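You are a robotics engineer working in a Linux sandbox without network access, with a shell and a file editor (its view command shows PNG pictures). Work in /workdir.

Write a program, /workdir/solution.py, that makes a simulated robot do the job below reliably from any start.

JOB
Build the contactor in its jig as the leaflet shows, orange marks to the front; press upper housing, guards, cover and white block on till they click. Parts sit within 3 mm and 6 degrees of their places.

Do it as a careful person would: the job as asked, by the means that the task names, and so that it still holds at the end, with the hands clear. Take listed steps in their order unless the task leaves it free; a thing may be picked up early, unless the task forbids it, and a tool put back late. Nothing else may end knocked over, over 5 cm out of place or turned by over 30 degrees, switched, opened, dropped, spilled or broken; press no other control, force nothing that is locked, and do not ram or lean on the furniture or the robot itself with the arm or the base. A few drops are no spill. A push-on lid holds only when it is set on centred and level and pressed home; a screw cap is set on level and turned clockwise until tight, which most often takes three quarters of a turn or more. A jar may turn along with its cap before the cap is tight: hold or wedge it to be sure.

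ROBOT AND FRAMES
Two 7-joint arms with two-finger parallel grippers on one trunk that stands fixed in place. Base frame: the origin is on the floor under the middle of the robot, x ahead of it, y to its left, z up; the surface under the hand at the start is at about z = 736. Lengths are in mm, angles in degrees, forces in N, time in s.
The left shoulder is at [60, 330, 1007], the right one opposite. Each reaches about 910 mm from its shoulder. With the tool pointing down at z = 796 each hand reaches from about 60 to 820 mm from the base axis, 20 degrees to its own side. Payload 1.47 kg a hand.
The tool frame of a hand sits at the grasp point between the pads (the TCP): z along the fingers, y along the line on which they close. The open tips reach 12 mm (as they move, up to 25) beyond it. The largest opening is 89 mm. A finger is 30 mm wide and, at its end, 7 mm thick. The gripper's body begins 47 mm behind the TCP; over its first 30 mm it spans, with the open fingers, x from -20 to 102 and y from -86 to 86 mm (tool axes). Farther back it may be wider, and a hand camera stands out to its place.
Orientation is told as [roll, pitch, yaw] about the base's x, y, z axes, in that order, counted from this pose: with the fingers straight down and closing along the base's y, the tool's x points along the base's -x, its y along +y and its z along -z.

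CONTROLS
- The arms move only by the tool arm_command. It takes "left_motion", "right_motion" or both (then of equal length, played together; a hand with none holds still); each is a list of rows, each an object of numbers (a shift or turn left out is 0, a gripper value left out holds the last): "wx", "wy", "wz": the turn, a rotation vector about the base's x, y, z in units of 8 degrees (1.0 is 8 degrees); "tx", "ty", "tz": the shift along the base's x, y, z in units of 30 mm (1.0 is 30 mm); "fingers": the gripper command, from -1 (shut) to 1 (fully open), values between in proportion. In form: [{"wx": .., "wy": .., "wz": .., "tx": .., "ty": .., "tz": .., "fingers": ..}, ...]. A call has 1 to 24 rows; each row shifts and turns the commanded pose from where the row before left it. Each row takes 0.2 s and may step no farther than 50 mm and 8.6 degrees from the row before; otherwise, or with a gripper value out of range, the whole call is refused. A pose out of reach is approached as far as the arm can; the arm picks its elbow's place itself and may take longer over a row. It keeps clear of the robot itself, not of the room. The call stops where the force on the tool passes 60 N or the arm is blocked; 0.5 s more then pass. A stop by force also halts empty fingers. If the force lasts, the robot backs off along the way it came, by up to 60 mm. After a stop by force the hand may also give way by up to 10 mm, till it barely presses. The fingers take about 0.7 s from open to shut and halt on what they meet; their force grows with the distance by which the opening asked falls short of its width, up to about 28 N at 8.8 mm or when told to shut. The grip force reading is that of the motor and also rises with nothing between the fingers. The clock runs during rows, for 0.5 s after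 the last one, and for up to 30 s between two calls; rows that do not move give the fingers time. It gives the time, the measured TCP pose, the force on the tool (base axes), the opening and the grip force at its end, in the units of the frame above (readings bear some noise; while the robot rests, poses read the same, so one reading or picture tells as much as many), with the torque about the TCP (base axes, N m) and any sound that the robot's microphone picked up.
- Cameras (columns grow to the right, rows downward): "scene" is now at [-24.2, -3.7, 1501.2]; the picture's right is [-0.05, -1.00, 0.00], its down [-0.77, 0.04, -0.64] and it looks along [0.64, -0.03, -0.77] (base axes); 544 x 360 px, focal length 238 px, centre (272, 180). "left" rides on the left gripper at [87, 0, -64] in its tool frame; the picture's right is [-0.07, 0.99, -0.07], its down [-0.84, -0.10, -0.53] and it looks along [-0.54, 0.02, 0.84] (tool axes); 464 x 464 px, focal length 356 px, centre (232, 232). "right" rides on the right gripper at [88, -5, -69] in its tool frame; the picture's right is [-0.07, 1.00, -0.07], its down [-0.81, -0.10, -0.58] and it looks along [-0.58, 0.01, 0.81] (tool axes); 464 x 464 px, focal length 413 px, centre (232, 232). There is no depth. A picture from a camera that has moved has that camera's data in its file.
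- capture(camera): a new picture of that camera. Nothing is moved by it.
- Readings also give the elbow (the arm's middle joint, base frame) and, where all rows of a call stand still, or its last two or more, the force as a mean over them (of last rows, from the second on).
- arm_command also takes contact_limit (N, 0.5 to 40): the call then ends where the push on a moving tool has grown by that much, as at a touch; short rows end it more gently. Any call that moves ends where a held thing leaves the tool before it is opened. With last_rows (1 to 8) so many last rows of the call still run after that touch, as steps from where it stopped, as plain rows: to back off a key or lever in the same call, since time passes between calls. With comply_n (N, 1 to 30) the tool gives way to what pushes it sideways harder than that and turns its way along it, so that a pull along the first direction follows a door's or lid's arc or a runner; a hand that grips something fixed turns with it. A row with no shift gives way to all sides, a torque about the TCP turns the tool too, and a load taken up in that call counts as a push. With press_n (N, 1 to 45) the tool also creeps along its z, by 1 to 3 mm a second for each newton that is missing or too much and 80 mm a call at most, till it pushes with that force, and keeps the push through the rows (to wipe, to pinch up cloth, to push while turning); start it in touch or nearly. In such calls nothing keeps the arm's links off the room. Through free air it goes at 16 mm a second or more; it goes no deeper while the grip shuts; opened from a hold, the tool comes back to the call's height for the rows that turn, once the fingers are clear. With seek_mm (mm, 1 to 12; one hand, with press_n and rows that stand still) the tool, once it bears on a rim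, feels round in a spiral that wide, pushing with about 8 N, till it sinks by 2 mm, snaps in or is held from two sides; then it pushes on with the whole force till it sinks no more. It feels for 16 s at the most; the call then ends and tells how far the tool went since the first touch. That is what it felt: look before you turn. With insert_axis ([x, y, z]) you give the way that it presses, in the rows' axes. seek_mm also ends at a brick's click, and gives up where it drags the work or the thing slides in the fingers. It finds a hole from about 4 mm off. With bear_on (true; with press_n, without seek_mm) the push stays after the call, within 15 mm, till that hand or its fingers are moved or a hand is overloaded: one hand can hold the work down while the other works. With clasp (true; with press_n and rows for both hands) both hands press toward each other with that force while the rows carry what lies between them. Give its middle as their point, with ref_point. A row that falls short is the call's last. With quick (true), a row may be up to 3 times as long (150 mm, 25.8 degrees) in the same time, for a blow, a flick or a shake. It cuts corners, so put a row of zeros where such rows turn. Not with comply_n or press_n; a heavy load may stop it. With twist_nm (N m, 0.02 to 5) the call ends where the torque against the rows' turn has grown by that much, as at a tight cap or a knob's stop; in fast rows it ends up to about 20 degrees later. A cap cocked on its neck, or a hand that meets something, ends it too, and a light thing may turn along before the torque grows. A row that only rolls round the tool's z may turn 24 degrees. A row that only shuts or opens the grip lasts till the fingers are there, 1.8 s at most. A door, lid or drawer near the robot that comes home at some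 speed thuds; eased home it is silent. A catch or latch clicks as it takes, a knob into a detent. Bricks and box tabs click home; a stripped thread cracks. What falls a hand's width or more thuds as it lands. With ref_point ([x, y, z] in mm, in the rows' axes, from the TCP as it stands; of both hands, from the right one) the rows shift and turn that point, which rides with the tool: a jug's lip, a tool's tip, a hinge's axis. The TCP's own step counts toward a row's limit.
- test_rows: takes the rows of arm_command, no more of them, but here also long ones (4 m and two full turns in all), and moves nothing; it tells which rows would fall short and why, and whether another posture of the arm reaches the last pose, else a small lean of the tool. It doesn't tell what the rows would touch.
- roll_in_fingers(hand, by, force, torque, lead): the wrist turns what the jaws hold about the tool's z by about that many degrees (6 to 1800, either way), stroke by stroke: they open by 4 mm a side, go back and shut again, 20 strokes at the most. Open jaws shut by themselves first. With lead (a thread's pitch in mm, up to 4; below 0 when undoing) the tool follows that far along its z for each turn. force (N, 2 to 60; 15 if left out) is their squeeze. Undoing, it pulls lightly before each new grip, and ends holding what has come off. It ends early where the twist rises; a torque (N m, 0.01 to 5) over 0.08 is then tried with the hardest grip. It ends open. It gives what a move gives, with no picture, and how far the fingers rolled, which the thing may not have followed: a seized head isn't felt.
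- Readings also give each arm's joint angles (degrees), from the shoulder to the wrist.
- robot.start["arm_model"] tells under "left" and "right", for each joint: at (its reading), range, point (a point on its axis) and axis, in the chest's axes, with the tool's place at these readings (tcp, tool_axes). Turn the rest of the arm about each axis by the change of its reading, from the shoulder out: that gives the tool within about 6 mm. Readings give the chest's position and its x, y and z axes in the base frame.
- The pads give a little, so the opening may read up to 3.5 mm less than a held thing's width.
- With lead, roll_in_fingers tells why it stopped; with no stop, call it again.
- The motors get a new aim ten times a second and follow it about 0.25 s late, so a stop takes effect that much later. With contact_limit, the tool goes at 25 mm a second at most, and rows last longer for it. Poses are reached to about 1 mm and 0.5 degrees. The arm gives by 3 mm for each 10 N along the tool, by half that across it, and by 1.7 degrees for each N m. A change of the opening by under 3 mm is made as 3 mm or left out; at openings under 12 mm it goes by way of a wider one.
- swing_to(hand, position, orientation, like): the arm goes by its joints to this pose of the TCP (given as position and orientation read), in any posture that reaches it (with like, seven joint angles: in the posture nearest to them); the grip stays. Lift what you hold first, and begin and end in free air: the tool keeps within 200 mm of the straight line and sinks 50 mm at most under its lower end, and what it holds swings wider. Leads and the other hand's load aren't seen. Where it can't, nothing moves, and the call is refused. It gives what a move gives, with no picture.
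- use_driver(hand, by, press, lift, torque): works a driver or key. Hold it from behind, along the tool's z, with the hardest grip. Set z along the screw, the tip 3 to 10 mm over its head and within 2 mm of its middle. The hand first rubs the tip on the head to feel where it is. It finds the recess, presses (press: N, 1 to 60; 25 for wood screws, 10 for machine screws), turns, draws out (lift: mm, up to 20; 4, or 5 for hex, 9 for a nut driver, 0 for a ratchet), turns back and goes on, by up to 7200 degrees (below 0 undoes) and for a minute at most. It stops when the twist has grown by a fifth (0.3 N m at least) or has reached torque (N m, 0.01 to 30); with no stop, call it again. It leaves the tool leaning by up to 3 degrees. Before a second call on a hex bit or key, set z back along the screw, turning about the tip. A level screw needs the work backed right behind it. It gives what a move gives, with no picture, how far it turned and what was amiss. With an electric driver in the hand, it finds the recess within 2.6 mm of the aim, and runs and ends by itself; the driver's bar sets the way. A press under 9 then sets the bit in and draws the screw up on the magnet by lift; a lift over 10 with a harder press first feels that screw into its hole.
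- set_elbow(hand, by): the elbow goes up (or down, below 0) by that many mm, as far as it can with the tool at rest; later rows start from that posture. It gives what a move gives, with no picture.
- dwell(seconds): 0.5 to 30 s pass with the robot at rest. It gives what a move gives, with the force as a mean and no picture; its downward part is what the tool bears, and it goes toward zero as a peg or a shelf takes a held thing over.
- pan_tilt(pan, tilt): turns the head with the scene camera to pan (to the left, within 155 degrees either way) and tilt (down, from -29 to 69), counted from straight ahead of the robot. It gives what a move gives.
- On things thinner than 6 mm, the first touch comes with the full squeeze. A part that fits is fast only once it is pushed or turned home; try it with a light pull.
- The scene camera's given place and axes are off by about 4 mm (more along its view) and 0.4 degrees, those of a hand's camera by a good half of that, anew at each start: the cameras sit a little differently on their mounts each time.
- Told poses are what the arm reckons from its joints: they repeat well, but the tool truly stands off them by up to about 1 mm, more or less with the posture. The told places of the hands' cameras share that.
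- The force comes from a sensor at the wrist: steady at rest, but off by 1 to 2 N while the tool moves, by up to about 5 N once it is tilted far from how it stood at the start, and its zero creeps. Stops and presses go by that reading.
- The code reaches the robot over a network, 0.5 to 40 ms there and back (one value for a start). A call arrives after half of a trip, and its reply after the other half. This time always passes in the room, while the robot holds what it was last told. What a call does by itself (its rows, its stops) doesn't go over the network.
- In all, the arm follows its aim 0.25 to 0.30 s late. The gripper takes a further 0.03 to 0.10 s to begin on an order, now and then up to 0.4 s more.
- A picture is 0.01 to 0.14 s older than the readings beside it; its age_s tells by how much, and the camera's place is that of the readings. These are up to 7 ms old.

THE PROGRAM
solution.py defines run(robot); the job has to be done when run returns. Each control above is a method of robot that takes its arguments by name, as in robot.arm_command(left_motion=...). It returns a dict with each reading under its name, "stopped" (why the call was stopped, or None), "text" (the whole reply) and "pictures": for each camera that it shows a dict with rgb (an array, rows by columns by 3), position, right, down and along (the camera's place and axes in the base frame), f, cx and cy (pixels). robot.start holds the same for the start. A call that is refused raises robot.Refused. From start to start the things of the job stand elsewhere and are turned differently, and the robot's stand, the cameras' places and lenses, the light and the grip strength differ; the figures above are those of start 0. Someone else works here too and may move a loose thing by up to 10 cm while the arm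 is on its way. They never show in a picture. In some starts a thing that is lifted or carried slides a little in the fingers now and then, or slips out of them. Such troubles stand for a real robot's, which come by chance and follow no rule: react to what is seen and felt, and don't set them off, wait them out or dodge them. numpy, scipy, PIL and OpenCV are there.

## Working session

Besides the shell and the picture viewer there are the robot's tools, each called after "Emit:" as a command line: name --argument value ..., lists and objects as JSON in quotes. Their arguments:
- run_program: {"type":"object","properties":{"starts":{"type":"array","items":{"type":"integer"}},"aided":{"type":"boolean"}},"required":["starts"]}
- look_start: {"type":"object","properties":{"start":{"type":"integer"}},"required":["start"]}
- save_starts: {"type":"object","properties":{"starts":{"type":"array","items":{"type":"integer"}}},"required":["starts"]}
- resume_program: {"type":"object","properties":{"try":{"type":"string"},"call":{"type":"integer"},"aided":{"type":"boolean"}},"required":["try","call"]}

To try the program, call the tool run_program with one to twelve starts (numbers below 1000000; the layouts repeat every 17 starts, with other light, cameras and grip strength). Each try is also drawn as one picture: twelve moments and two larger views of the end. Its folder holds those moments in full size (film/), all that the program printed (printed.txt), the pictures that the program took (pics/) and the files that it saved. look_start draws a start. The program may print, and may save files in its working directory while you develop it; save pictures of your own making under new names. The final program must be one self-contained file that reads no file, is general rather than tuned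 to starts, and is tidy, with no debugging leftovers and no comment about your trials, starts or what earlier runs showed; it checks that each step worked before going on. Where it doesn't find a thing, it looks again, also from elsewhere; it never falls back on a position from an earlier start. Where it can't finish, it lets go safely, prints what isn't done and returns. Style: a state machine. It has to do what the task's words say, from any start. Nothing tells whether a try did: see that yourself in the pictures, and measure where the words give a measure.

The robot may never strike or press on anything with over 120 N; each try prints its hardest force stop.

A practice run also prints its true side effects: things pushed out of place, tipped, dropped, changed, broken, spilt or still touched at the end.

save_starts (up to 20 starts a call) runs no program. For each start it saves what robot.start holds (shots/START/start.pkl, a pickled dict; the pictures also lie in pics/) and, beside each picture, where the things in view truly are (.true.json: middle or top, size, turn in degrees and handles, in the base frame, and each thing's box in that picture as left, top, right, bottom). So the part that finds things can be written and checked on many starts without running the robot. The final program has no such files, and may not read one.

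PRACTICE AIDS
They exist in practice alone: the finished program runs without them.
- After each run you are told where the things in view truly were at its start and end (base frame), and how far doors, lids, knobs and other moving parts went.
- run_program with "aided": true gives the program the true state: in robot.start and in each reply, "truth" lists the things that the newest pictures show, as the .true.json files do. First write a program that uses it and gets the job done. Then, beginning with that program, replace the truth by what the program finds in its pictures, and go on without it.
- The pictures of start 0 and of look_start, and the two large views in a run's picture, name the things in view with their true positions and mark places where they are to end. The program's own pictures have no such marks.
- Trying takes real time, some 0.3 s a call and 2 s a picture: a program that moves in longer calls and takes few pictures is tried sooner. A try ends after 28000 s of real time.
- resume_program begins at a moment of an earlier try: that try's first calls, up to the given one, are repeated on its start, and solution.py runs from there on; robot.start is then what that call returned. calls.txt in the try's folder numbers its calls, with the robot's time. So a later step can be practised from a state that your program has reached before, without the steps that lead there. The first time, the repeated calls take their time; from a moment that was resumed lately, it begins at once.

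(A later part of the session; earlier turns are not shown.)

View /workdir/view/scenes0.png

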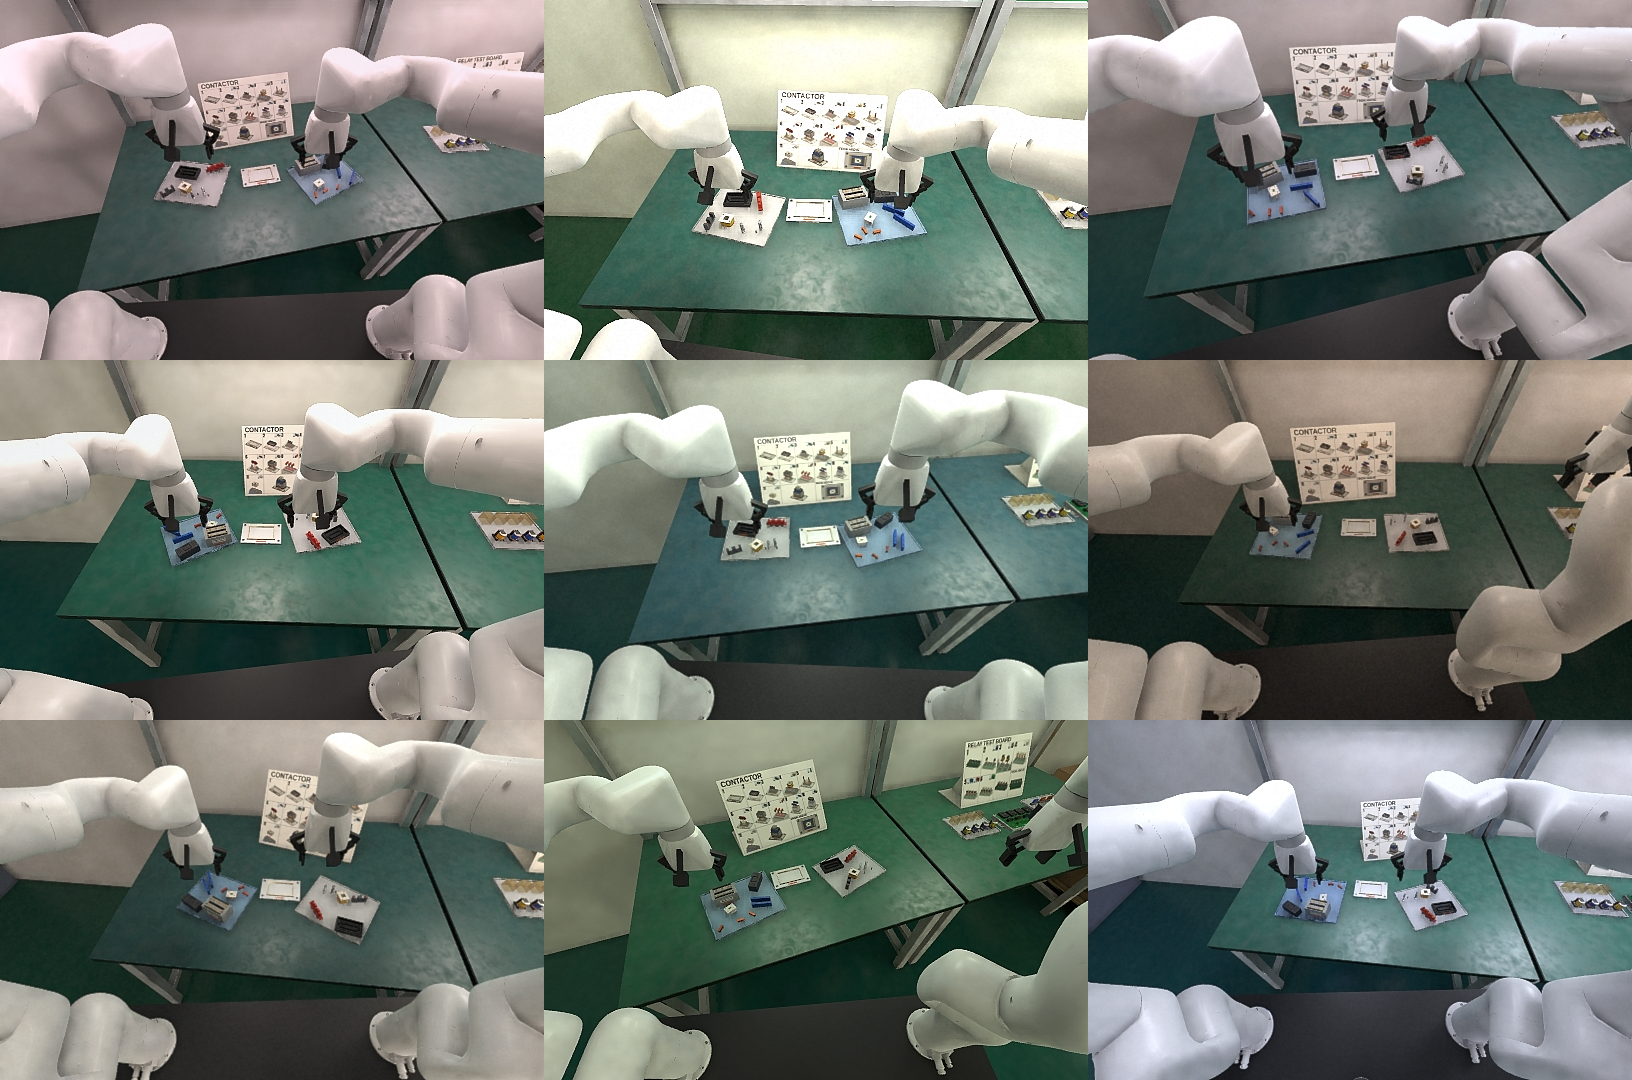

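View /workdir/view/scenes1.png

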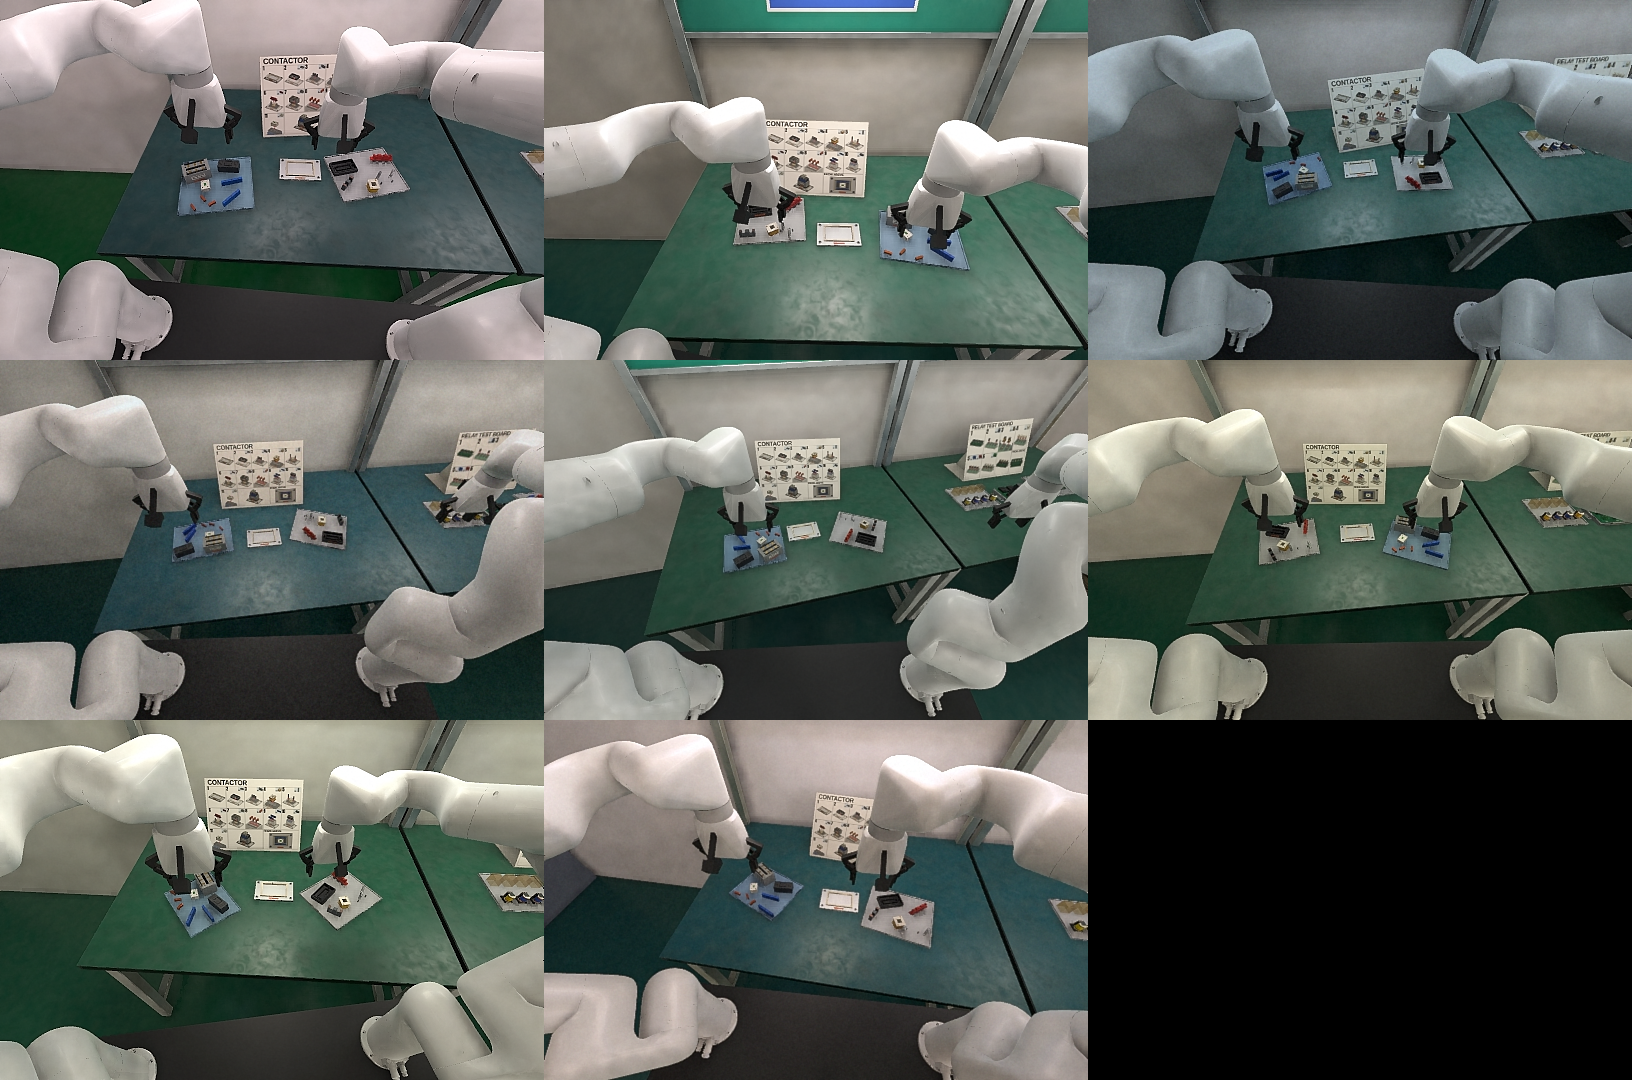

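```bash
cd /workdir && awk '/^== 5 /,/^== 6 /' dev/survey.txt; awk '/^== 7 /,/^== 8 /' dev/survey.txt; grep -v "^==" dev/survey.txt | grep -v "\.0 0 \[" | head -20; cut -c4-22 dev/survey.txt | grep -v '\[' | sort | uniq -c
```

```text
== 5 [459.8, 210.4, 986.3] [454.9, -662.3, 1089.1] [-4.3, 51.9] [227, 394, 380]
   lower housing      [540.0, -313.0, 759.0] [90.0, 54.0, 23.0] 95.0 0 [747.0, 770.0]
   laminated core     [632.0, -367.0, 761.0] [52.0, 13.0, 28.0] 101.0 0 [747.0, 775.0]
   contactor coil     [616.0, -290.0, 760.0] [33.0, 39.0, 26.0] -151.0 0 [747.0, 773.0]
   armature           [540.0, -212.0, 765.0] [80.0, 15.0, 36.0] 143.0 0 [747.0, 783.0]
   contact bridge     [538.0, 356.0, 754.0] [7.0, 25.0, 13.0] -94.0 0 [747.0, 760.0]
   contact bridge     [560.0, 303.0, 754.0] [7.0, 25.0, 13.0] 49.0 0 [747.0, 760.0]
   contact bridge     [552.0, 256.0, 754.0] [7.0, 25.0, 13.0] 133.0 0 [747.0, 760.0]
   upper housing      [689.0, 278.0, 773.0] [90.0, 54.0, 50.0] 80.0 0 [747.0, 798.0]
   terminal guard     [530.0, 185.0, 758.0] [73.0, 8.0, 22.0] -44.0 0 [747.0, 769.0]
   terminal guard     [599.0, 181.0, 758.0] [73.0, 8.0, 22.0] 107.0 0 [747.0, 769.0]
   arc cover          [671.0, 168.0, 765.0] [75.0, 34.0, 36.0] 160.0 0 [747.0, 783.0]
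   auxiliary block    [619.0, 318.0, 759.0] [37.0, 28.0, 22.0] 54.0 0 [747.0, 770.0]
   top parts tray     [612.0, 256.0, 748.0] [247.0, 237.0, 10.0] -100.0 0 [743.0, 754.0]
== 6 [468.5, 198.6, 993.3] [441.5, -138.7, 1054.5] [-1.2, 53.3] [237, 428, 352]
== 7 [460.0, 271.1, 1007.0] [383.1, -567.1, 1080.8] [-4.6, 52.8] [239, 381, 379]
   lower housing      [728.0, -138.0, 756.0] [92.0, 56.0, 24.0] 110.0 0 [744.0, 768.0]
   laminated core     [619.0, -193.0, 758.0] [54.0, 13.0, 29.0] 159.0 0 [744.0, 773.0]
   contactor coil     [666.0, -224.0, 757.0] [34.0, 40.0, 27.0] -36.0 0 [744.0, 771.0]
   return spring      [691.0, -254.0, 767.0] [11.0, 11.0, 46.0] -3.0 0 [744.0, 790.0]
   armature           [769.0, -228.0, 762.0] [82.0, 15.0, 37.0] 136.0 0 [744.0, 781.0]
   contact bridge     [444.0, 298.0, 751.0] [8.0, 26.0, 13.0] 68.0 0 [744.0, 757.0]
   contact bridge     [474.0, 231.0, 751.0] [8.0, 26.0, 13.0] 17.0 0 [744.0, 757.0]
   contact bridge     [498.0, 190.0, 751.0] [8.0, 26.0, 13.0] -35.0 0 [744.0, 757.0]
   upper housing      [587.0, 299.0, 770.0] [92.0, 56.0, 52.0] -69.0 0 [744.0, 796.0]
   terminal guard     [537.0, 156.0, 755.0] [75.0, 9.0, 22.0] 92.0 0 [744.0, 766.0]
   terminal guard     [564.0, 162.0, 755.0] [75.0, 9.0, 22.0] -90.0 0 [744.0, 766.0]
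   arc cover          [652.0, 187.0, 762.0] [77.0, 35.0, 36.0] -13.0 0 [744.0, 781.0]
   auxiliary block    [521.0, 272.0, 756.0] [38.0, 29.0, 23.0] 131.0 0 [744.0, 767.0]
   top parts tray     [562.0, 235.0, 745.0] [274.0, 230.0, 11.0] -64.0 0 [740.0, 751.0]
== 8 [432.0, 166.5, 1015.1] [426.0, -181.9, 1031.1] [-1.0, 52.7] [208, 367, 365]
     17 arc cover          
     17 armature           
     17 auxiliary block    
     51 contact bridge     
     17 contactor coil     
     17 laminated core     
      1 leaflet            
     17 lower housing      
     13 magnet parts tray  
     25 return spring      
     34 terminal guard     
     17 top parts tray     
     17 upper housing      
```

```bash
cd /workdir && grep -B17 leaflet dev/survey.txt | grep -E "==|leaflet"; grep -l leaflet shots/*/pics/*.true.json; python3 - <<'E'
import json,glob
names=set()
for f in sorted(glob.glob('/workdir/shots/*/pics/*.true.json')):
    t=json.load(open(f))
    for k in t:
        if k not in('things','time_s'): print(f,k,t[k])
    for th in t['things']:
        names.add(th['name'])
        if th['name'] in('leaflet',) or 'jig' in th['name']: print(f,th)
        for k in th:
            if k not in ('name','centre','size','yaw','tilt','foot_top_z','box'): print(f,th)
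print(names)
E
```

```text
== 9 [420.3, 194.3, 1061.4] [480.7, -116.6, 998.2] [4.7, 52.8] [263, 348, 412]
   leaflet            [895.0, -85.0, 866.0] [421.0, 193.0, 266.0] -81.0 0 [733.0, 999.0]
shots/9/pics/000_left.true.json
shots/9/pics/000_right.true.json
shots/9/pics/000_scene.true.json
/workdir/shots/9/pics/000_left.true.json {'name': 'leaflet', 'centre': [895.0, -85.0, 866.0], 'size': [421.0, 193.0, 266.0], 'yaw': -81.0, 'tilt': 0, 'foot_top_z': [733.0, 999.0], 'box': [0, 312, 226, 464]}
/workdir/shots/9/pics/000_right.true.json {'name': 'leaflet', 'centre': [895.0, -85.0, 866.0], 'size': [421.0, 193.0, 266.0], 'yaw': -81.0, 'tilt': 0, 'foot_top_z': [733.0, 999.0], 'box': [113, 331, 464, 464]}
/workdir/shots/9/pics/000_scene.true.json {'name': 'leaflet', 'centre': [895.0, -85.0, 866.0], 'size': [421.0, 193.0, 266.0], 'yaw': -81.0, 'tilt': 0, 'foot_top_z': [733.0, 999.0], 'box': [260, 54, 367, 137]}
{'leaflet', 'laminated core', 'top parts tray', 'contactor coil', 'return spring', 'contact bridge', 'magnet parts tray', 'upper housing', 'lower housing', 'arc cover', 'armature', 'auxiliary block', 'terminal guard'}
```

```bash
cd /workdir && cat > dev/lib0.py <<'E'
import numpy as np, pickle, json
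from scipy.spatial.transform import Rotation as Rot
R0=np.diag([-1.,1.,-1.])
def rpy2R(o): return Rot.from_euler('xyz',o,degrees=True).as_matrix()@R0
def R2rpy(R): return Rot.from_matrix(R@R0.T).as_euler('xyz',degrees=True)
class Arm:
    def __init__(s,robot,hand,st):
        s.r=robot; s.h=hand; s.st=st
        p=robot.start['pictures'].get(hand) or robot.capture(camera=hand)['pictures'][hand]
        P,R=s.pose()
        s.cp=R.T@(p['position']-P); s.cR=R.T@np.array([p['right'],p['down'],p['along']]).T
    def pose(s):
        d=s.st['last']; return np.array(d[s.h+'_position']),rpy2R(d[s.h+'_orientation'])
    def rows(s,P,R,fingers=None,step=40,astep=8):
        P0,Rc=s.pose()
        d=np.array(P,float)-P0; w=Rot.from_matrix(R@Rc.T).as_rotvec(degrees=True)
        n=int(max(1,np.ceil(np.linalg.norm(d)/step),np.ceil(np.linalg.norm(w)/astep)))
        row=dict(zip(('tx','ty','tz','wx','wy','wz'),[float(v) for v in list(d/n/30)+list(w/n/8)]))
        if fingers is not None: row['fingers']=fingers
        return [dict(row) for _ in range(n)]
    def cmd(s,rows,**k):
        for i in range(0,len(rows),24):
            d=s.r.arm_command(**{s.h+'_motion':rows[i:i+24]},**k); s.st['last']=d
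            if d['stopped']: print('STOP',d['stopped']); break
        return d
    def move(s,P,R,fingers=None,step=40,**k):
        return s.cmd(s.rows(P,R,fingers,step),**k)
    def snap(s,name=None):
        d=s.r.capture(camera=s.h); s.st['last']=d if s.h+'_position' in d else s.st['last']
        if name: pickle.dump(d,open(name+'.pkl','wb'))
        return d
    def look(s,target,dist,R):
        c=np.array(target,float)-dist*(R@s.cR[:,2])
        return s.move(c-R@s.cp,R)
E
cat > dev/ex1.py <<'E'
def run(robot):
    st={'last':robot.start}
    print([t['name'] for t in robot.start['truth']] if isinstance(robot.start['truth'],list) else robot.start['truth'])
    A=Arm(robot,'right',st); L=Arm(robot,'left',st)
    d=L.move([350,350,1050],rpy2R([0,0,0]))
    print(d['text']); print(d.keys(), d['pictures'].keys())
    R=rpy2R([0,-25,9])
    d=A.look([850,-85,880],420,R); print(d['text'])
    d=A.snap('a0'); print(d['text'], d.keys()); print(d['truth'])
    k=1
    for z in (940,870,800):
        for y in (30,-50,-130,-210):
            d=A.look([850-(y+85)*0.158+(z-866)*0.3,y,z+15],230,R); print(d['right_position'],d['right_orientation'],d['time_s'])
            A.snap('a%d'%k); k+=1
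E
cat dev/lib0.py dev/ex1.py > solution.py
```

```text
(no output)
```

Emit:
run_program --starts '[9]' --aided true

```text
start 9: the program ran to its end; ended at 22 s after 27 calls; force stops 0; side effects: none; picture: runs/003_start9/film.png
truly, at the start (base frame, mm): lower housing middle [622.0, -207.0, 749.0], turned 108.0 degrees; laminated core middle [545.0, -214.0, 751.0], turned 143.0 degrees; contactor coil middle [541.0, -302.0, 750.0], turned -82.0 degrees; return spring middle [581.0, -325.0, 760.0], turned 150.0 degrees; armature middle [673.0, -352.0, 755.0], turned -87.0 degrees; contact bridge middle [404.0, 305.0, 743.0], turned 134.0 degrees; contact bridge middle [441.0, 280.0, 743.0], turned -43.0 degrees; contact bridge middle [424.0, 245.0, 743.0], turned 43.0 degrees; upper housing middle [545.0, 325.0, 762.0], turned -64.0 degrees; terminal guard middle [451.0, 183.0, 748.0], turned -37.0 degrees; terminal guard middle [520.0, 194.0, 748.0], turned -71.0 degrees; arc cover middle [585.0, 217.0, 755.0], turned -88.0 degrees; auxiliary block middle [491.0, 282.0, 748.0], turned 18.0 degrees; magnet parts tray middle [609.0, -286.0, 740.0], turned -73.0 degrees; top parts tray middle [512.0, 249.0, 738.0], turned -79.0 degrees; leaflet middle [895.0, -85.0, 866.0], turned -81.0 degrees
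truly, at the end (base frame, mm): lower housing middle [622.0, -207.0, 749.0], turned 108.0 degrees; laminated core middle [545.0, -214.0, 751.0], turned 143.0 degrees; contactor coil middle [541.0, -302.0, 750.0], turned -82.0 degrees; armature middle [673.0, -352.0, 755.0], turned -87.0 degrees; contact bridge middle [404.0, 305.0, 743.0], turned 134.0 degrees; contact bridge middle [441.0, 280.0, 743.0], turned -43.0 degrees; contact bridge middle [424.0, 245.0, 743.0], turned 43.0 degrees; upper housing middle [545.0, 325.0, 762.0], turned -64.0 degrees; terminal guard middle [451.0, 183.0, 748.0], turned -37.0 degrees; terminal guard middle [520.0, 194.0, 748.0], turned -71.0 degrees; arc cover middle [585.0, 217.0, 755.0], turned -88.0 degrees; auxiliary block middle [491.0, 282.0, 748.0], turned 18.0 degrees; leaflet middle [895.0, -85.0, 866.0], turned -81.0 degrees; magnet parts tray middle [609.0, -286.0, 740.0], turned -73.0 degrees; top parts tray middle [512.0, 249.0, 738.0], turned -79.0 degrees
0, 751.0], 'size': [53.0, 13.0, 29.0], 'yaw': 143.0, 'tilt': 0, 'foot_top_z': [737.0, 765.0]}, {'name': 'contactor coil', 'centre': [541.0, -302.0, 750.0], 'size': [34.0, 40.0, 27.0], 'yaw': -82.0, 'tilt': 0, 'foot_top_z': [737.0, 763.0]}, {'name': 'armature', 'centre': [673.0, -352.0, 755.0], 'size': [82.0, 15.0, 37.0], 'yaw': -87.0, 'tilt': 0, 'foot_top_z': [737.0, 773.0]}, {'name': 'contact bridge', 'centre': [404.0, 305.0, 743.0], 'size': [8.0, 26.0, 13.0], 'yaw': 134.0, 'tilt': 0, 'foot_top_z': [737.0, 750.0]}, {'name': 'contact bridge', 'centre': [441.0, 280.0, 743.0], 'size': [8.0, 26.0, 13.0], 'yaw': -43.0, 'tilt': 0, 'foot_top_z': [737.0, 750.0]}, {'name': 'contact bridge', 'centre': [424.0, 245.0, 743.0], 'size': [8.0, 26.0, 13.0], 'yaw': 43.0, 'tilt': 0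, 'foot_top_z': [737.0, 750.0]}, {'name': 'upper housing', 'centre': [545.0, 325.0, 762.0], 'size': [92.0, 55.0, 52.0], 'yaw': -64.0, 'tilt': 0, 'foot_top_z': [737.0, 788.0]}, {'name': 'terminal guard', 'centre': [451.0, 183.0, 748.0], 'size': [74.0, 9.0, 22.0], 'yaw': -37.0, 'tilt': 0, 'foot_top_z': [737.0, 759.0]}, {'name': 'terminal guard', 'centre': [520.0, 194.0, 748.0], 'size': [74.0, 9.0, 22.0], 'yaw': -71.0, 'tilt': 0, 'foot_top_z': [737.0, 759.0]}, {'name': 'arc cover', 'centre': [585.0, 217.0, 755.0], 'size': [76.0, 34.0, 36.0], 'yaw': -88.0, 'tilt': 0, 'foot_top_z': [737.0, 773.0]}, {'name': 'auxiliary block', 'centre': [491.0, 282.0, 748.0], 'size': [38.0, 29.0, 23.0], 'yaw': 18.0, 'tilt': 0, 'foot_top_z': [737.0, 759.0]}, {'name': 'top parts tray', 'centre': [512.0, 249.0, 738.0], 'size': [255.0, 232.0, 9.0], 'yaw': -79.0, 'tilt': 0, 'foot_top_z': [733.0, 742.0]}, {'name': 'magnet parts tray', 'centre': [609.0, -286.0, 740.0], 'size': [248.0, 210.0, 15.0], 'yaw': -73.0, 'tilt': 0, 'foot_top_z': [733.0, 748.0]}, {'name': 'leaflet', 'centre': [895.0, -85.0, 866.0], 'size': [421.0, 193.0, 266.0], 'yaw': -81.0, 'tilt': 0, 'foot_top_z': [733.0, 999.0]}]
[747.0, 25.7, 1047.8] [0.0, -25.2, 9.0] 5.2
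[772.2, -44.6, 1047.5] [0.0, -25.2, 9.0] 6.3
[784.5, -124.3, 1047.1] [0.1, -24.7, 9.1] 7.5
[797.8, -203.2, 1048.4] [-0.1, -25.3, 9.0] 8.7
[739.3, 32.7, 976.1] [-0.1, -25.0, 9.0] 11.5
[751.8, -44.5, 977.4] [0.0, -24.8, 9.0] 12.6
[763.8, -123.0, 976.4] [0.0, -25.1, 9.1] 13.8
[777.1, -205.8, 977.9] [0.0, -25.1, 9.1] 15.0
[717.1, 35.2, 907.0] [-0.1, -25.1, 9.0] 17.2
[730.1, -42.8, 907.8] [0.1, -24.7, 9.1] 18.4
[743.8, -124.3, 906.0] [0.1, -24.8, 8.7] 20.4
[755.7, -205.6, 907.4] [0.1, -25.2, 8.7] 21.7
```

```bash
cd /workdir && ls -R runs/003_start9 | head -80; cut -c1-300 runs/003_start9/printed.txt | head -70; cat runs/003_start9/calls.txt | head
```

```text
runs/003_start9:
a0.pkl
a1.pkl
a10.pkl
a11.pkl
a12.pkl
a2.pkl
a3.pkl
a4.pkl
a5.pkl
a6.pkl
a7.pkl
a8.pkl
a9.pkl
calls.txt
film
film.png
pics
printed.txt
solution.py

runs/003_start9/film:
00_0s.png
01_0s.png
02_5s.png
03_5s.png
04_5s.png
05_12s.png
06_12s.png
07_17s.png
08_17s.png
09_17s.png
10_22s.png
11_22s.png

runs/003_start9/pics:
000_left.json
000_left.png
000_right.json
000_right.png
000_scene.json
000_scene.png
003_right.json
003_right.png
006_right.json
006_right.png
008_right.json
008_right.png
010_right.json
010_right.png
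012_right.json
012_right.png
015_right.json
015_right.png
017_right.json
017_right.png
019_right.json
019_right.png
021_right.json
021_right.png
024_right.json
024_right.png
026_right.json
026_right.png
028_right.json
028_right.png
030_right.json
030_right.png
['lower housing', 'laminated core', 'contactor coil', 'return spring', 'armature', 'contact bridge', 'contact bridge', 'contact bridge', 'upper housing', 'terminal guard', 'terminal guard', 'arc cover', 'auxiliary block', 'magnet parts tray', 'top parts tray', 'leaflet']
time_s: 1.6
left_position: [349.0, 350.3, 1049.4]
left_orientation: [-0.1, -0.1, 0.0]
left_force: [0.0, 0.3, -0.1]
left_ft_torque: [-0.05, -0.03, 0.01]
left_grip_width: 88.7
left_grasp_force: 0.0
left_joint angles: [55.9, -53.4, -38.0, 134.1, -29.6, 92.2, -150.4]
left_elbow: [-32.1, 523.1, 1214.9]
right_position: [480.8, -116.7, 998.1]
right_orientation: [0.0, 0.0, 0.0]
right_force: [0.2, -0.1, -0.3]
right_ft_torque: [0.01, 0.02, 0.01]
right_grip_width: 88.7
right_grasp_force: 0.0
right_joint angles: [21.3, -0.7, 5.6, 112.6, 0.0, 68.1, -153.2]
right_elbow: [104.2, -308.0, 1301.2]
left joints allow a turn about the tool's z of: [80.0, -360.0]
chest position: [0.1, 0.0, 1007.0]
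chest axes: [[1.0, 0.0001, 0.0], [-0.0001, 1.0, 0.0], [0.0, 0.0, 1.0]]
head pan, tilt: [4.7, 52.8]
dict_keys(['stopped', 'text', 'time_s', 'left_position', 'left_orientation', 'left_force', 'left_ft_torque', 'left_grip_width', 'left_grasp_force', 'left_joint angles', 'left_elbow', 'right_position', 'right_orientation', 'right_force', 'right_ft_torque', 'right_grip_width', 'right_grasp_force', 'ri
time_s: 3.0
left_position: [349.6, 349.8, 1049.6]
left_orientation: [0.0, 0.0, 0.1]
left_force: [0.2, -0.1, 0.0]
left_ft_torque: [0.0, 0.01, 0.01]
left_grip_width: 88.7
left_grasp_force: 0.1
left_joint angles: [56.0, -53.2, -38.0, 133.9, -29.6, 92.3, -150.3]
left_elbow: [-30.8, 521.9, 1216.1]
right_position: [591.1, -92.2, 1066.0]
right_orientation: [0.0, -24.9, 9.0]
right_force: [-0.4, 0.0, -0.1]
right_ft_torque: [0.01, -0.07, 0.0]
right_grip_width: 88.7
right_grasp_force: 0.2
right_joint angles: [20.8, 2.2, 5.7, 106.6, -10.1, 47.7, -157.4]
right_elbow: [117.9, -302.9, 1298.1]
right joints allow a turn about the tool's z of: [330.0, -10.0]
chest position: [0.1, 0.0, 1007.0]
chest axes: [[1.0, 0.0, 0.0], [0.0, 1.0, 0.0], [0.0, 0.0, 1.0]]
head pan, tilt: [4.7, 52.8]
taken dict_keys(['stopped', 'text', 'taken', 'truth', 'pictures'])
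[{'name': 'lower housing', 'centre': [622.0, -207.0, 749.0], 'size': [92.0, 55.0, 24.0], 'yaw': 108.0, 'tilt': 0, 'foot_top_z': [737.0, 760.0]}, {'name': 'laminated core', 'centre': [545.0, -214.0, 751.0], 'size': [53.0, 13.0, 29.0], 'yaw': 143.0, 'tilt': 0, 'foot_top_z': [737.0, 765.0]}, {'name': '
[747.0, 25.7, 1047.8] [0.0, -25.2, 9.0] 5.2
[772.2, -44.6, 1047.5] [0.0, -25.2, 9.0] 6.3
[784.5, -124.3, 1047.1] [0.1, -24.7, 9.1] 7.5
[797.8, -203.2, 1048.4] [-0.1, -25.3, 9.0] 8.7
[739.3, 32.7, 976.1] [-0.1, -25.0, 9.0] 11.5
[751.8, -44.5, 977.4] [0.0, -24.8, 9.0] 12.6
[763.8, -123.0, 976.4] [0.0, -25.1, 9.1] 13.8
[777.1, -205.8, 977.9] [0.0, -25.1, 9.1] 15.0
[717.1, 35.2, 907.0] [-0.1, -25.1, 9.0] 17.2
[730.1, -42.8, 907.8] [0.1, -24.7, 9.1] 18.4
[743.8, -124.3, 906.0] [0.1, -24.8, 8.7] 20.4
[755.7, -205.6, 907.4] [0.1, -25.2, 8.7] 21.7
1 1.6 s arm_command
2 3.0 s arm_command
3 3.0 s capture
4 5.2 s arm_command
5 5.2 s capture
6 6.3 s arm_command
7 6.3 s capture
8 7.5 s arm_command
9 7.5 s capture
10 8.7 s arm_command
```

View /workdir/runs/003_start9/film.png

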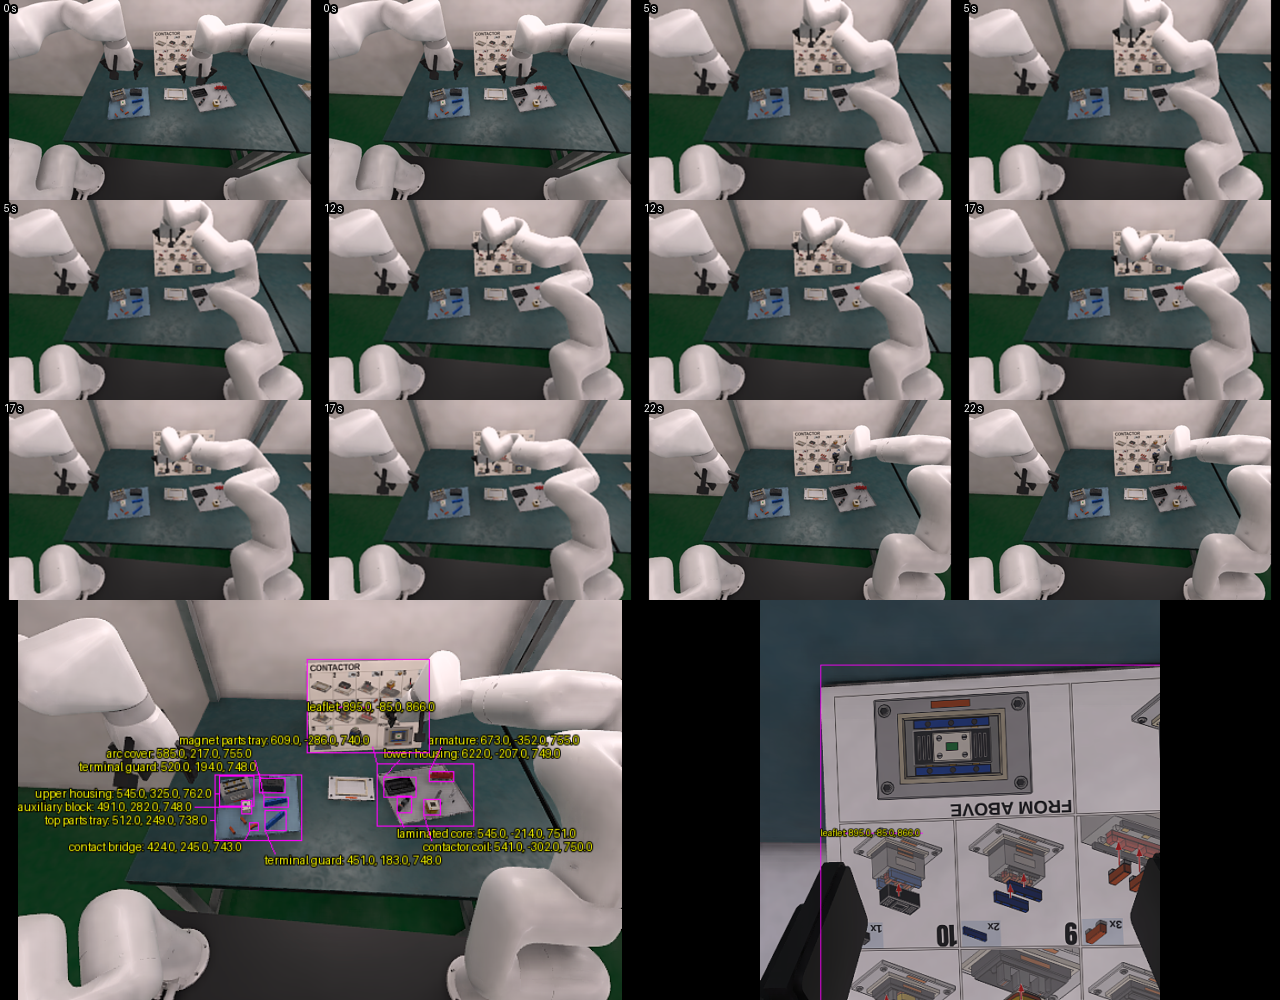

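```bash
cd /workdir && python3 - <<'E'
import pickle,numpy as np,cv2
L=lambda k:pickle.load(open(f'runs/003_start9/a{k}.pkl','rb'))['pictures']['right']['rgb'][::-1,::-1,::-1]
cv2.imwrite('view/l0.png',cv2.resize(L(0),None,fx=2.5,fy=2.5,interpolation=cv2.INTER_CUBIC))
g=np.vstack([np.hstack([L(1+r*4+c) for c in range(4)]) for r in range(3)])
cv2.imwrite('view/l1.png',g)
E
```

```text
(no output)
```

View /workdir/view/l0.png

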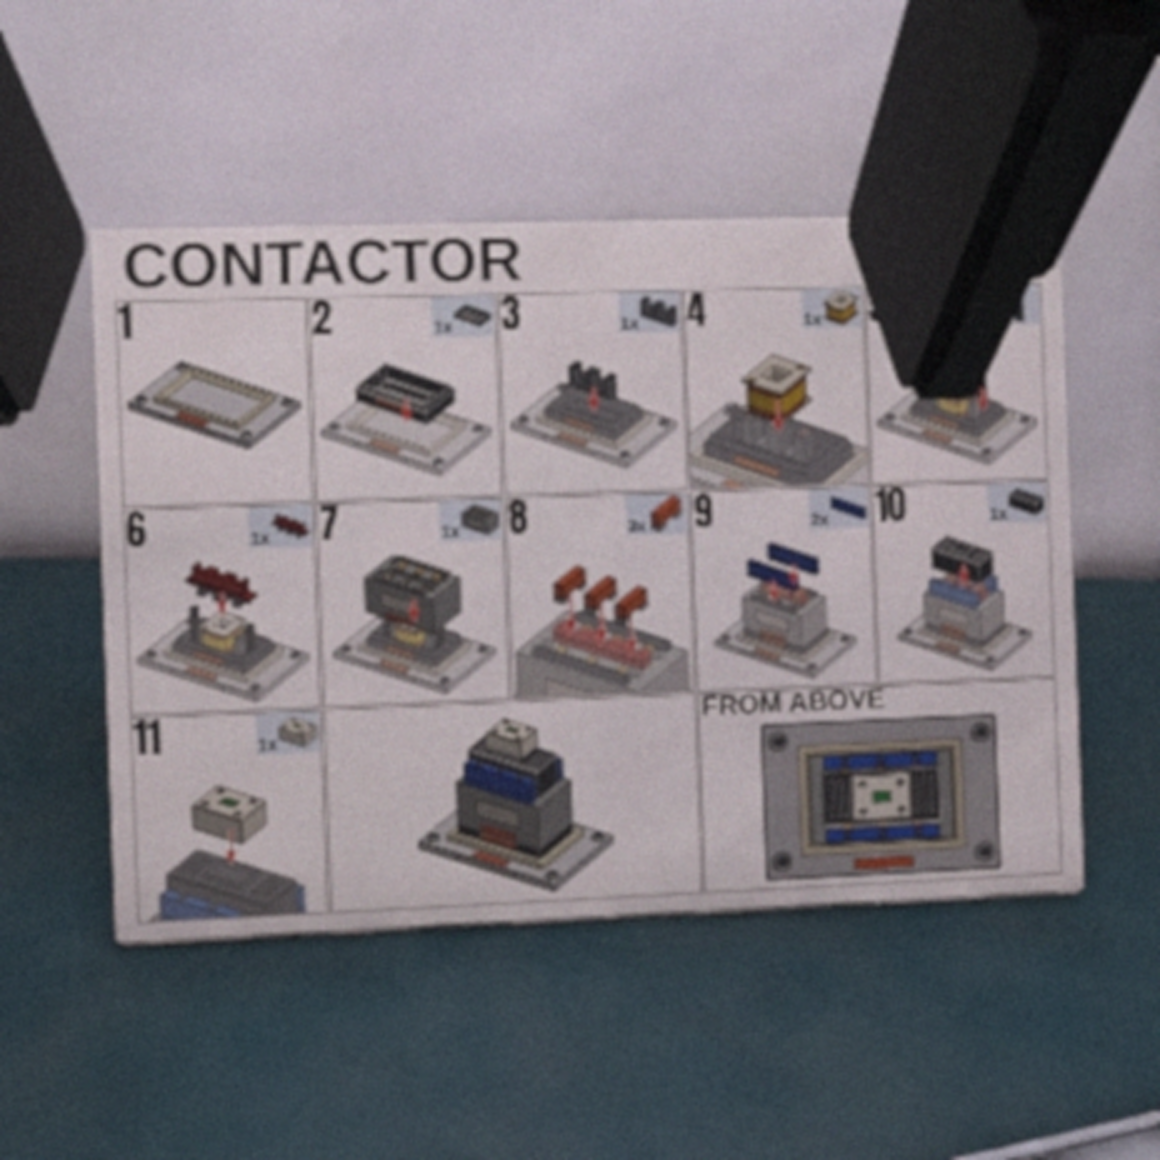

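View /workdir/view/l1.png

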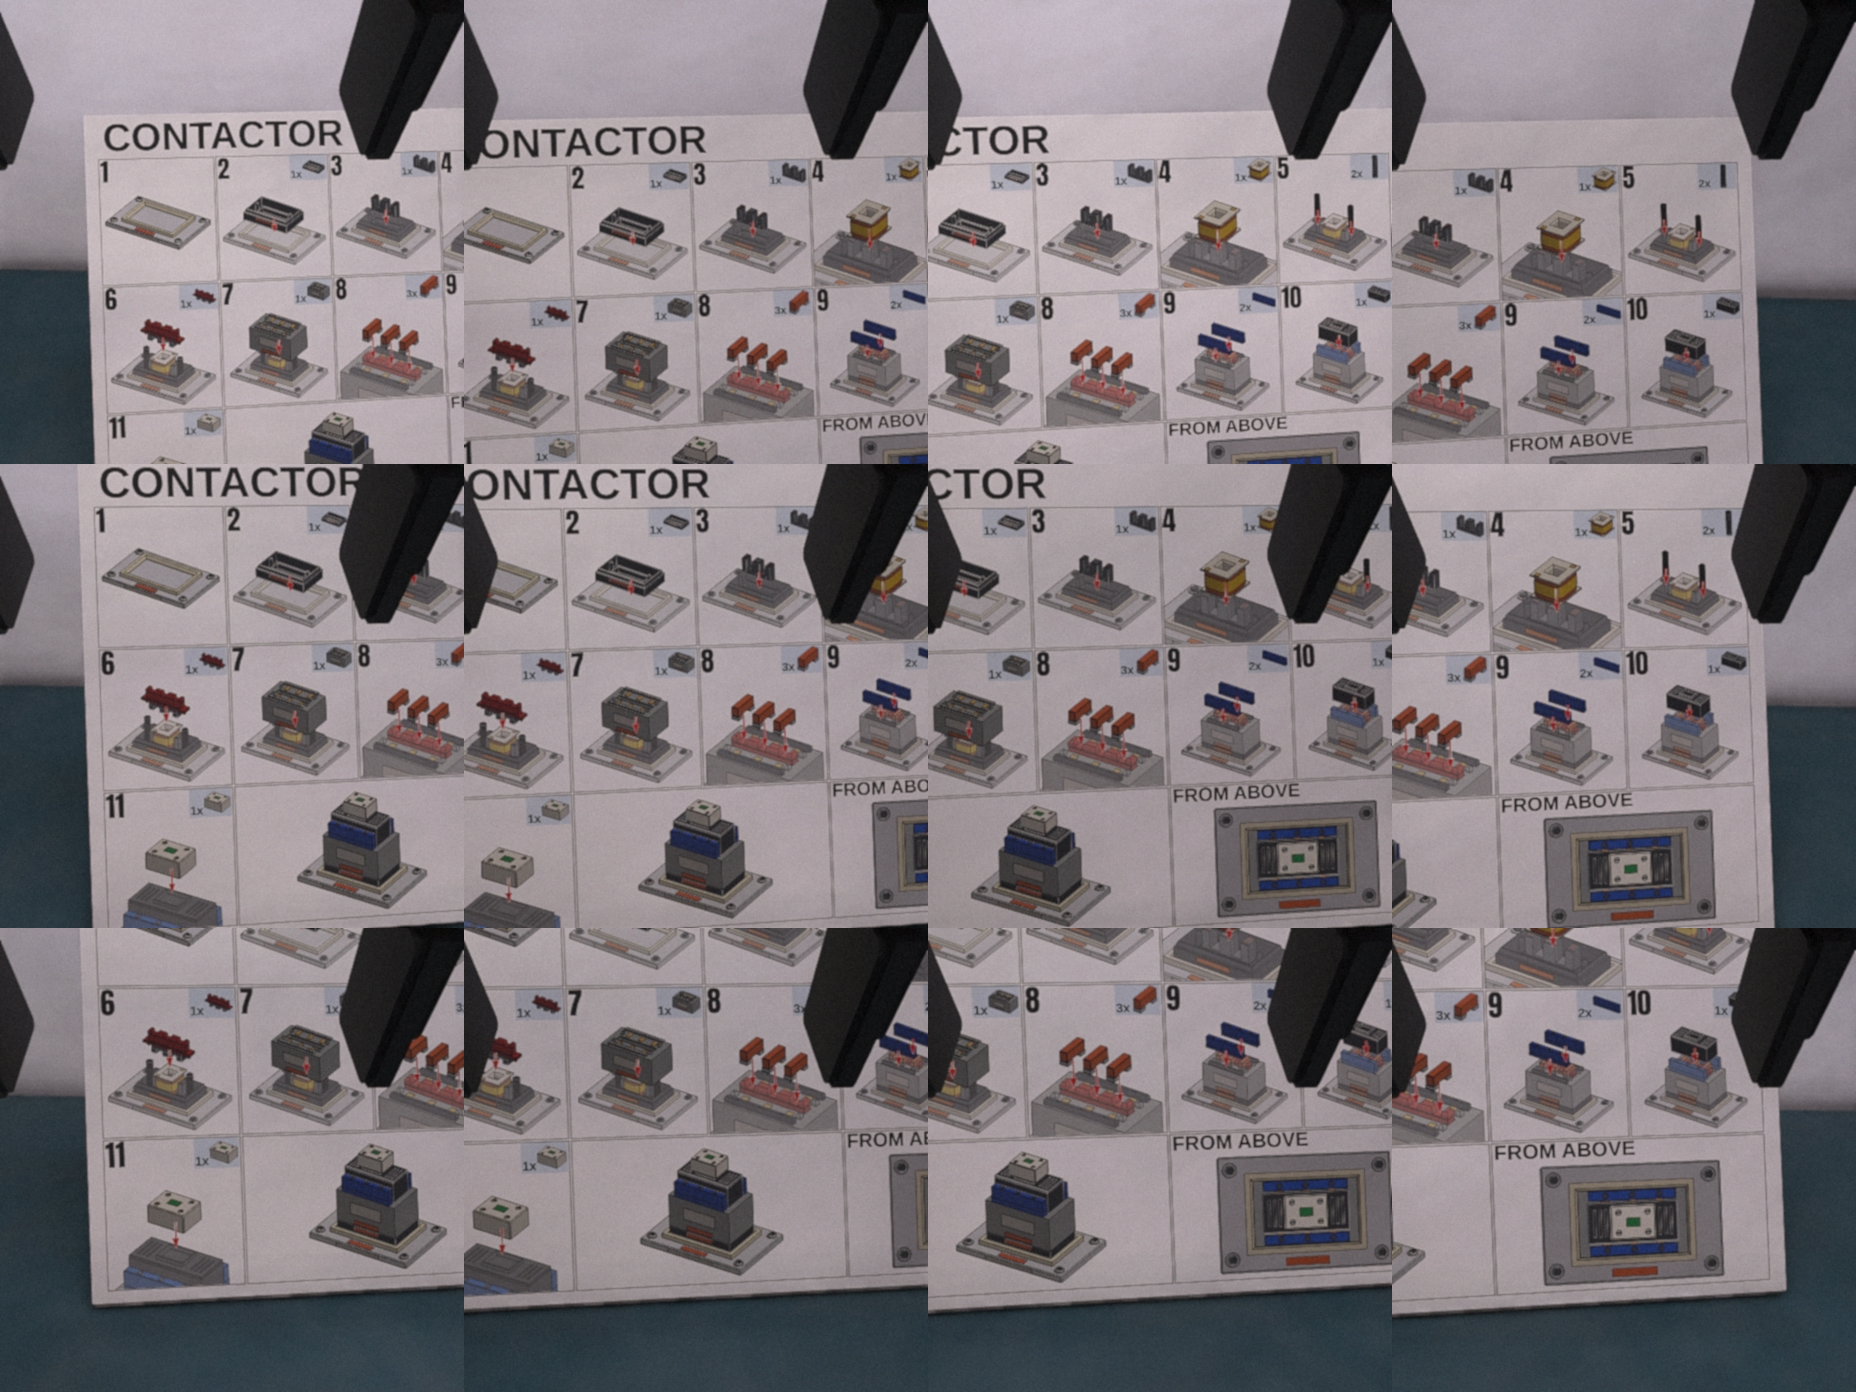

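```bash
cd /workdir && cat > dev/ex2.py <<'E'
def run(robot):
    st={'last':robot.start}
    T=robot.start['truth']
    A=Arm(robot,'right',st); L=Arm(robot,'left',st)
    out=[]
    def go(a,tgt,dist,yaw,pitch):
        R=Rot.from_euler('z',yaw,degrees=True).as_matrix()@rpy2R([0,pitch,0])
        return a.look(tgt,dist,R)
    seen=set()
    items={'left':[],'right':[]}
    for t in T:
        if 'tray' in t['name'] or t['name'] in seen: continue
        seen.add(t['name'])
        items['left' if t['centre'][1]>0 else 'right'].append(t)
    items['right'].append({'name':'jig','centre':[632,5,745],'yaw':0,'size':[0,0,0]})
    for a,sg in ((L,1),(A,-1)):
        for yaw,pitch,dist in ((0,33,170),(0,0,160),(0,-25,170),(90,-25,170),(90,0,160),(180,0,160),(180,-15,170),(270,-20,170),(270,0,160)):
            P,R=a.pose()
            a.move([560,sg*230,900],R)
            a.move([560,sg*230,900],Rot.from_euler('z',sg*yaw,degrees=True).as_matrix()@rpy2R([0,pitch,0]))
            for t in items[a.h]:
                c=list(t['centre'])
                d=go(a,c,dist+(40 if t['name']=='jig' else 0)+(10 if 'upper' in t['name'] else 0),sg*yaw,pitch)
                a.cmd([{}])
                p=a.snap()['pictures'][a.h]
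                out.append((t,yaw,pitch,p))
                print(t['name'],yaw,pitch,d[a.h+'_position'],d[a.h+'_orientation'],d[a.h+'_joint angles'],d['time_s'])
        P,R=a.pose()
        a.move([450,sg*350,950],R)
    pickle.dump(out,open('views.pkl','wb'))
E
cat dev/lib0.py dev/ex2.py > solution.py
```

```text
(no output)
```

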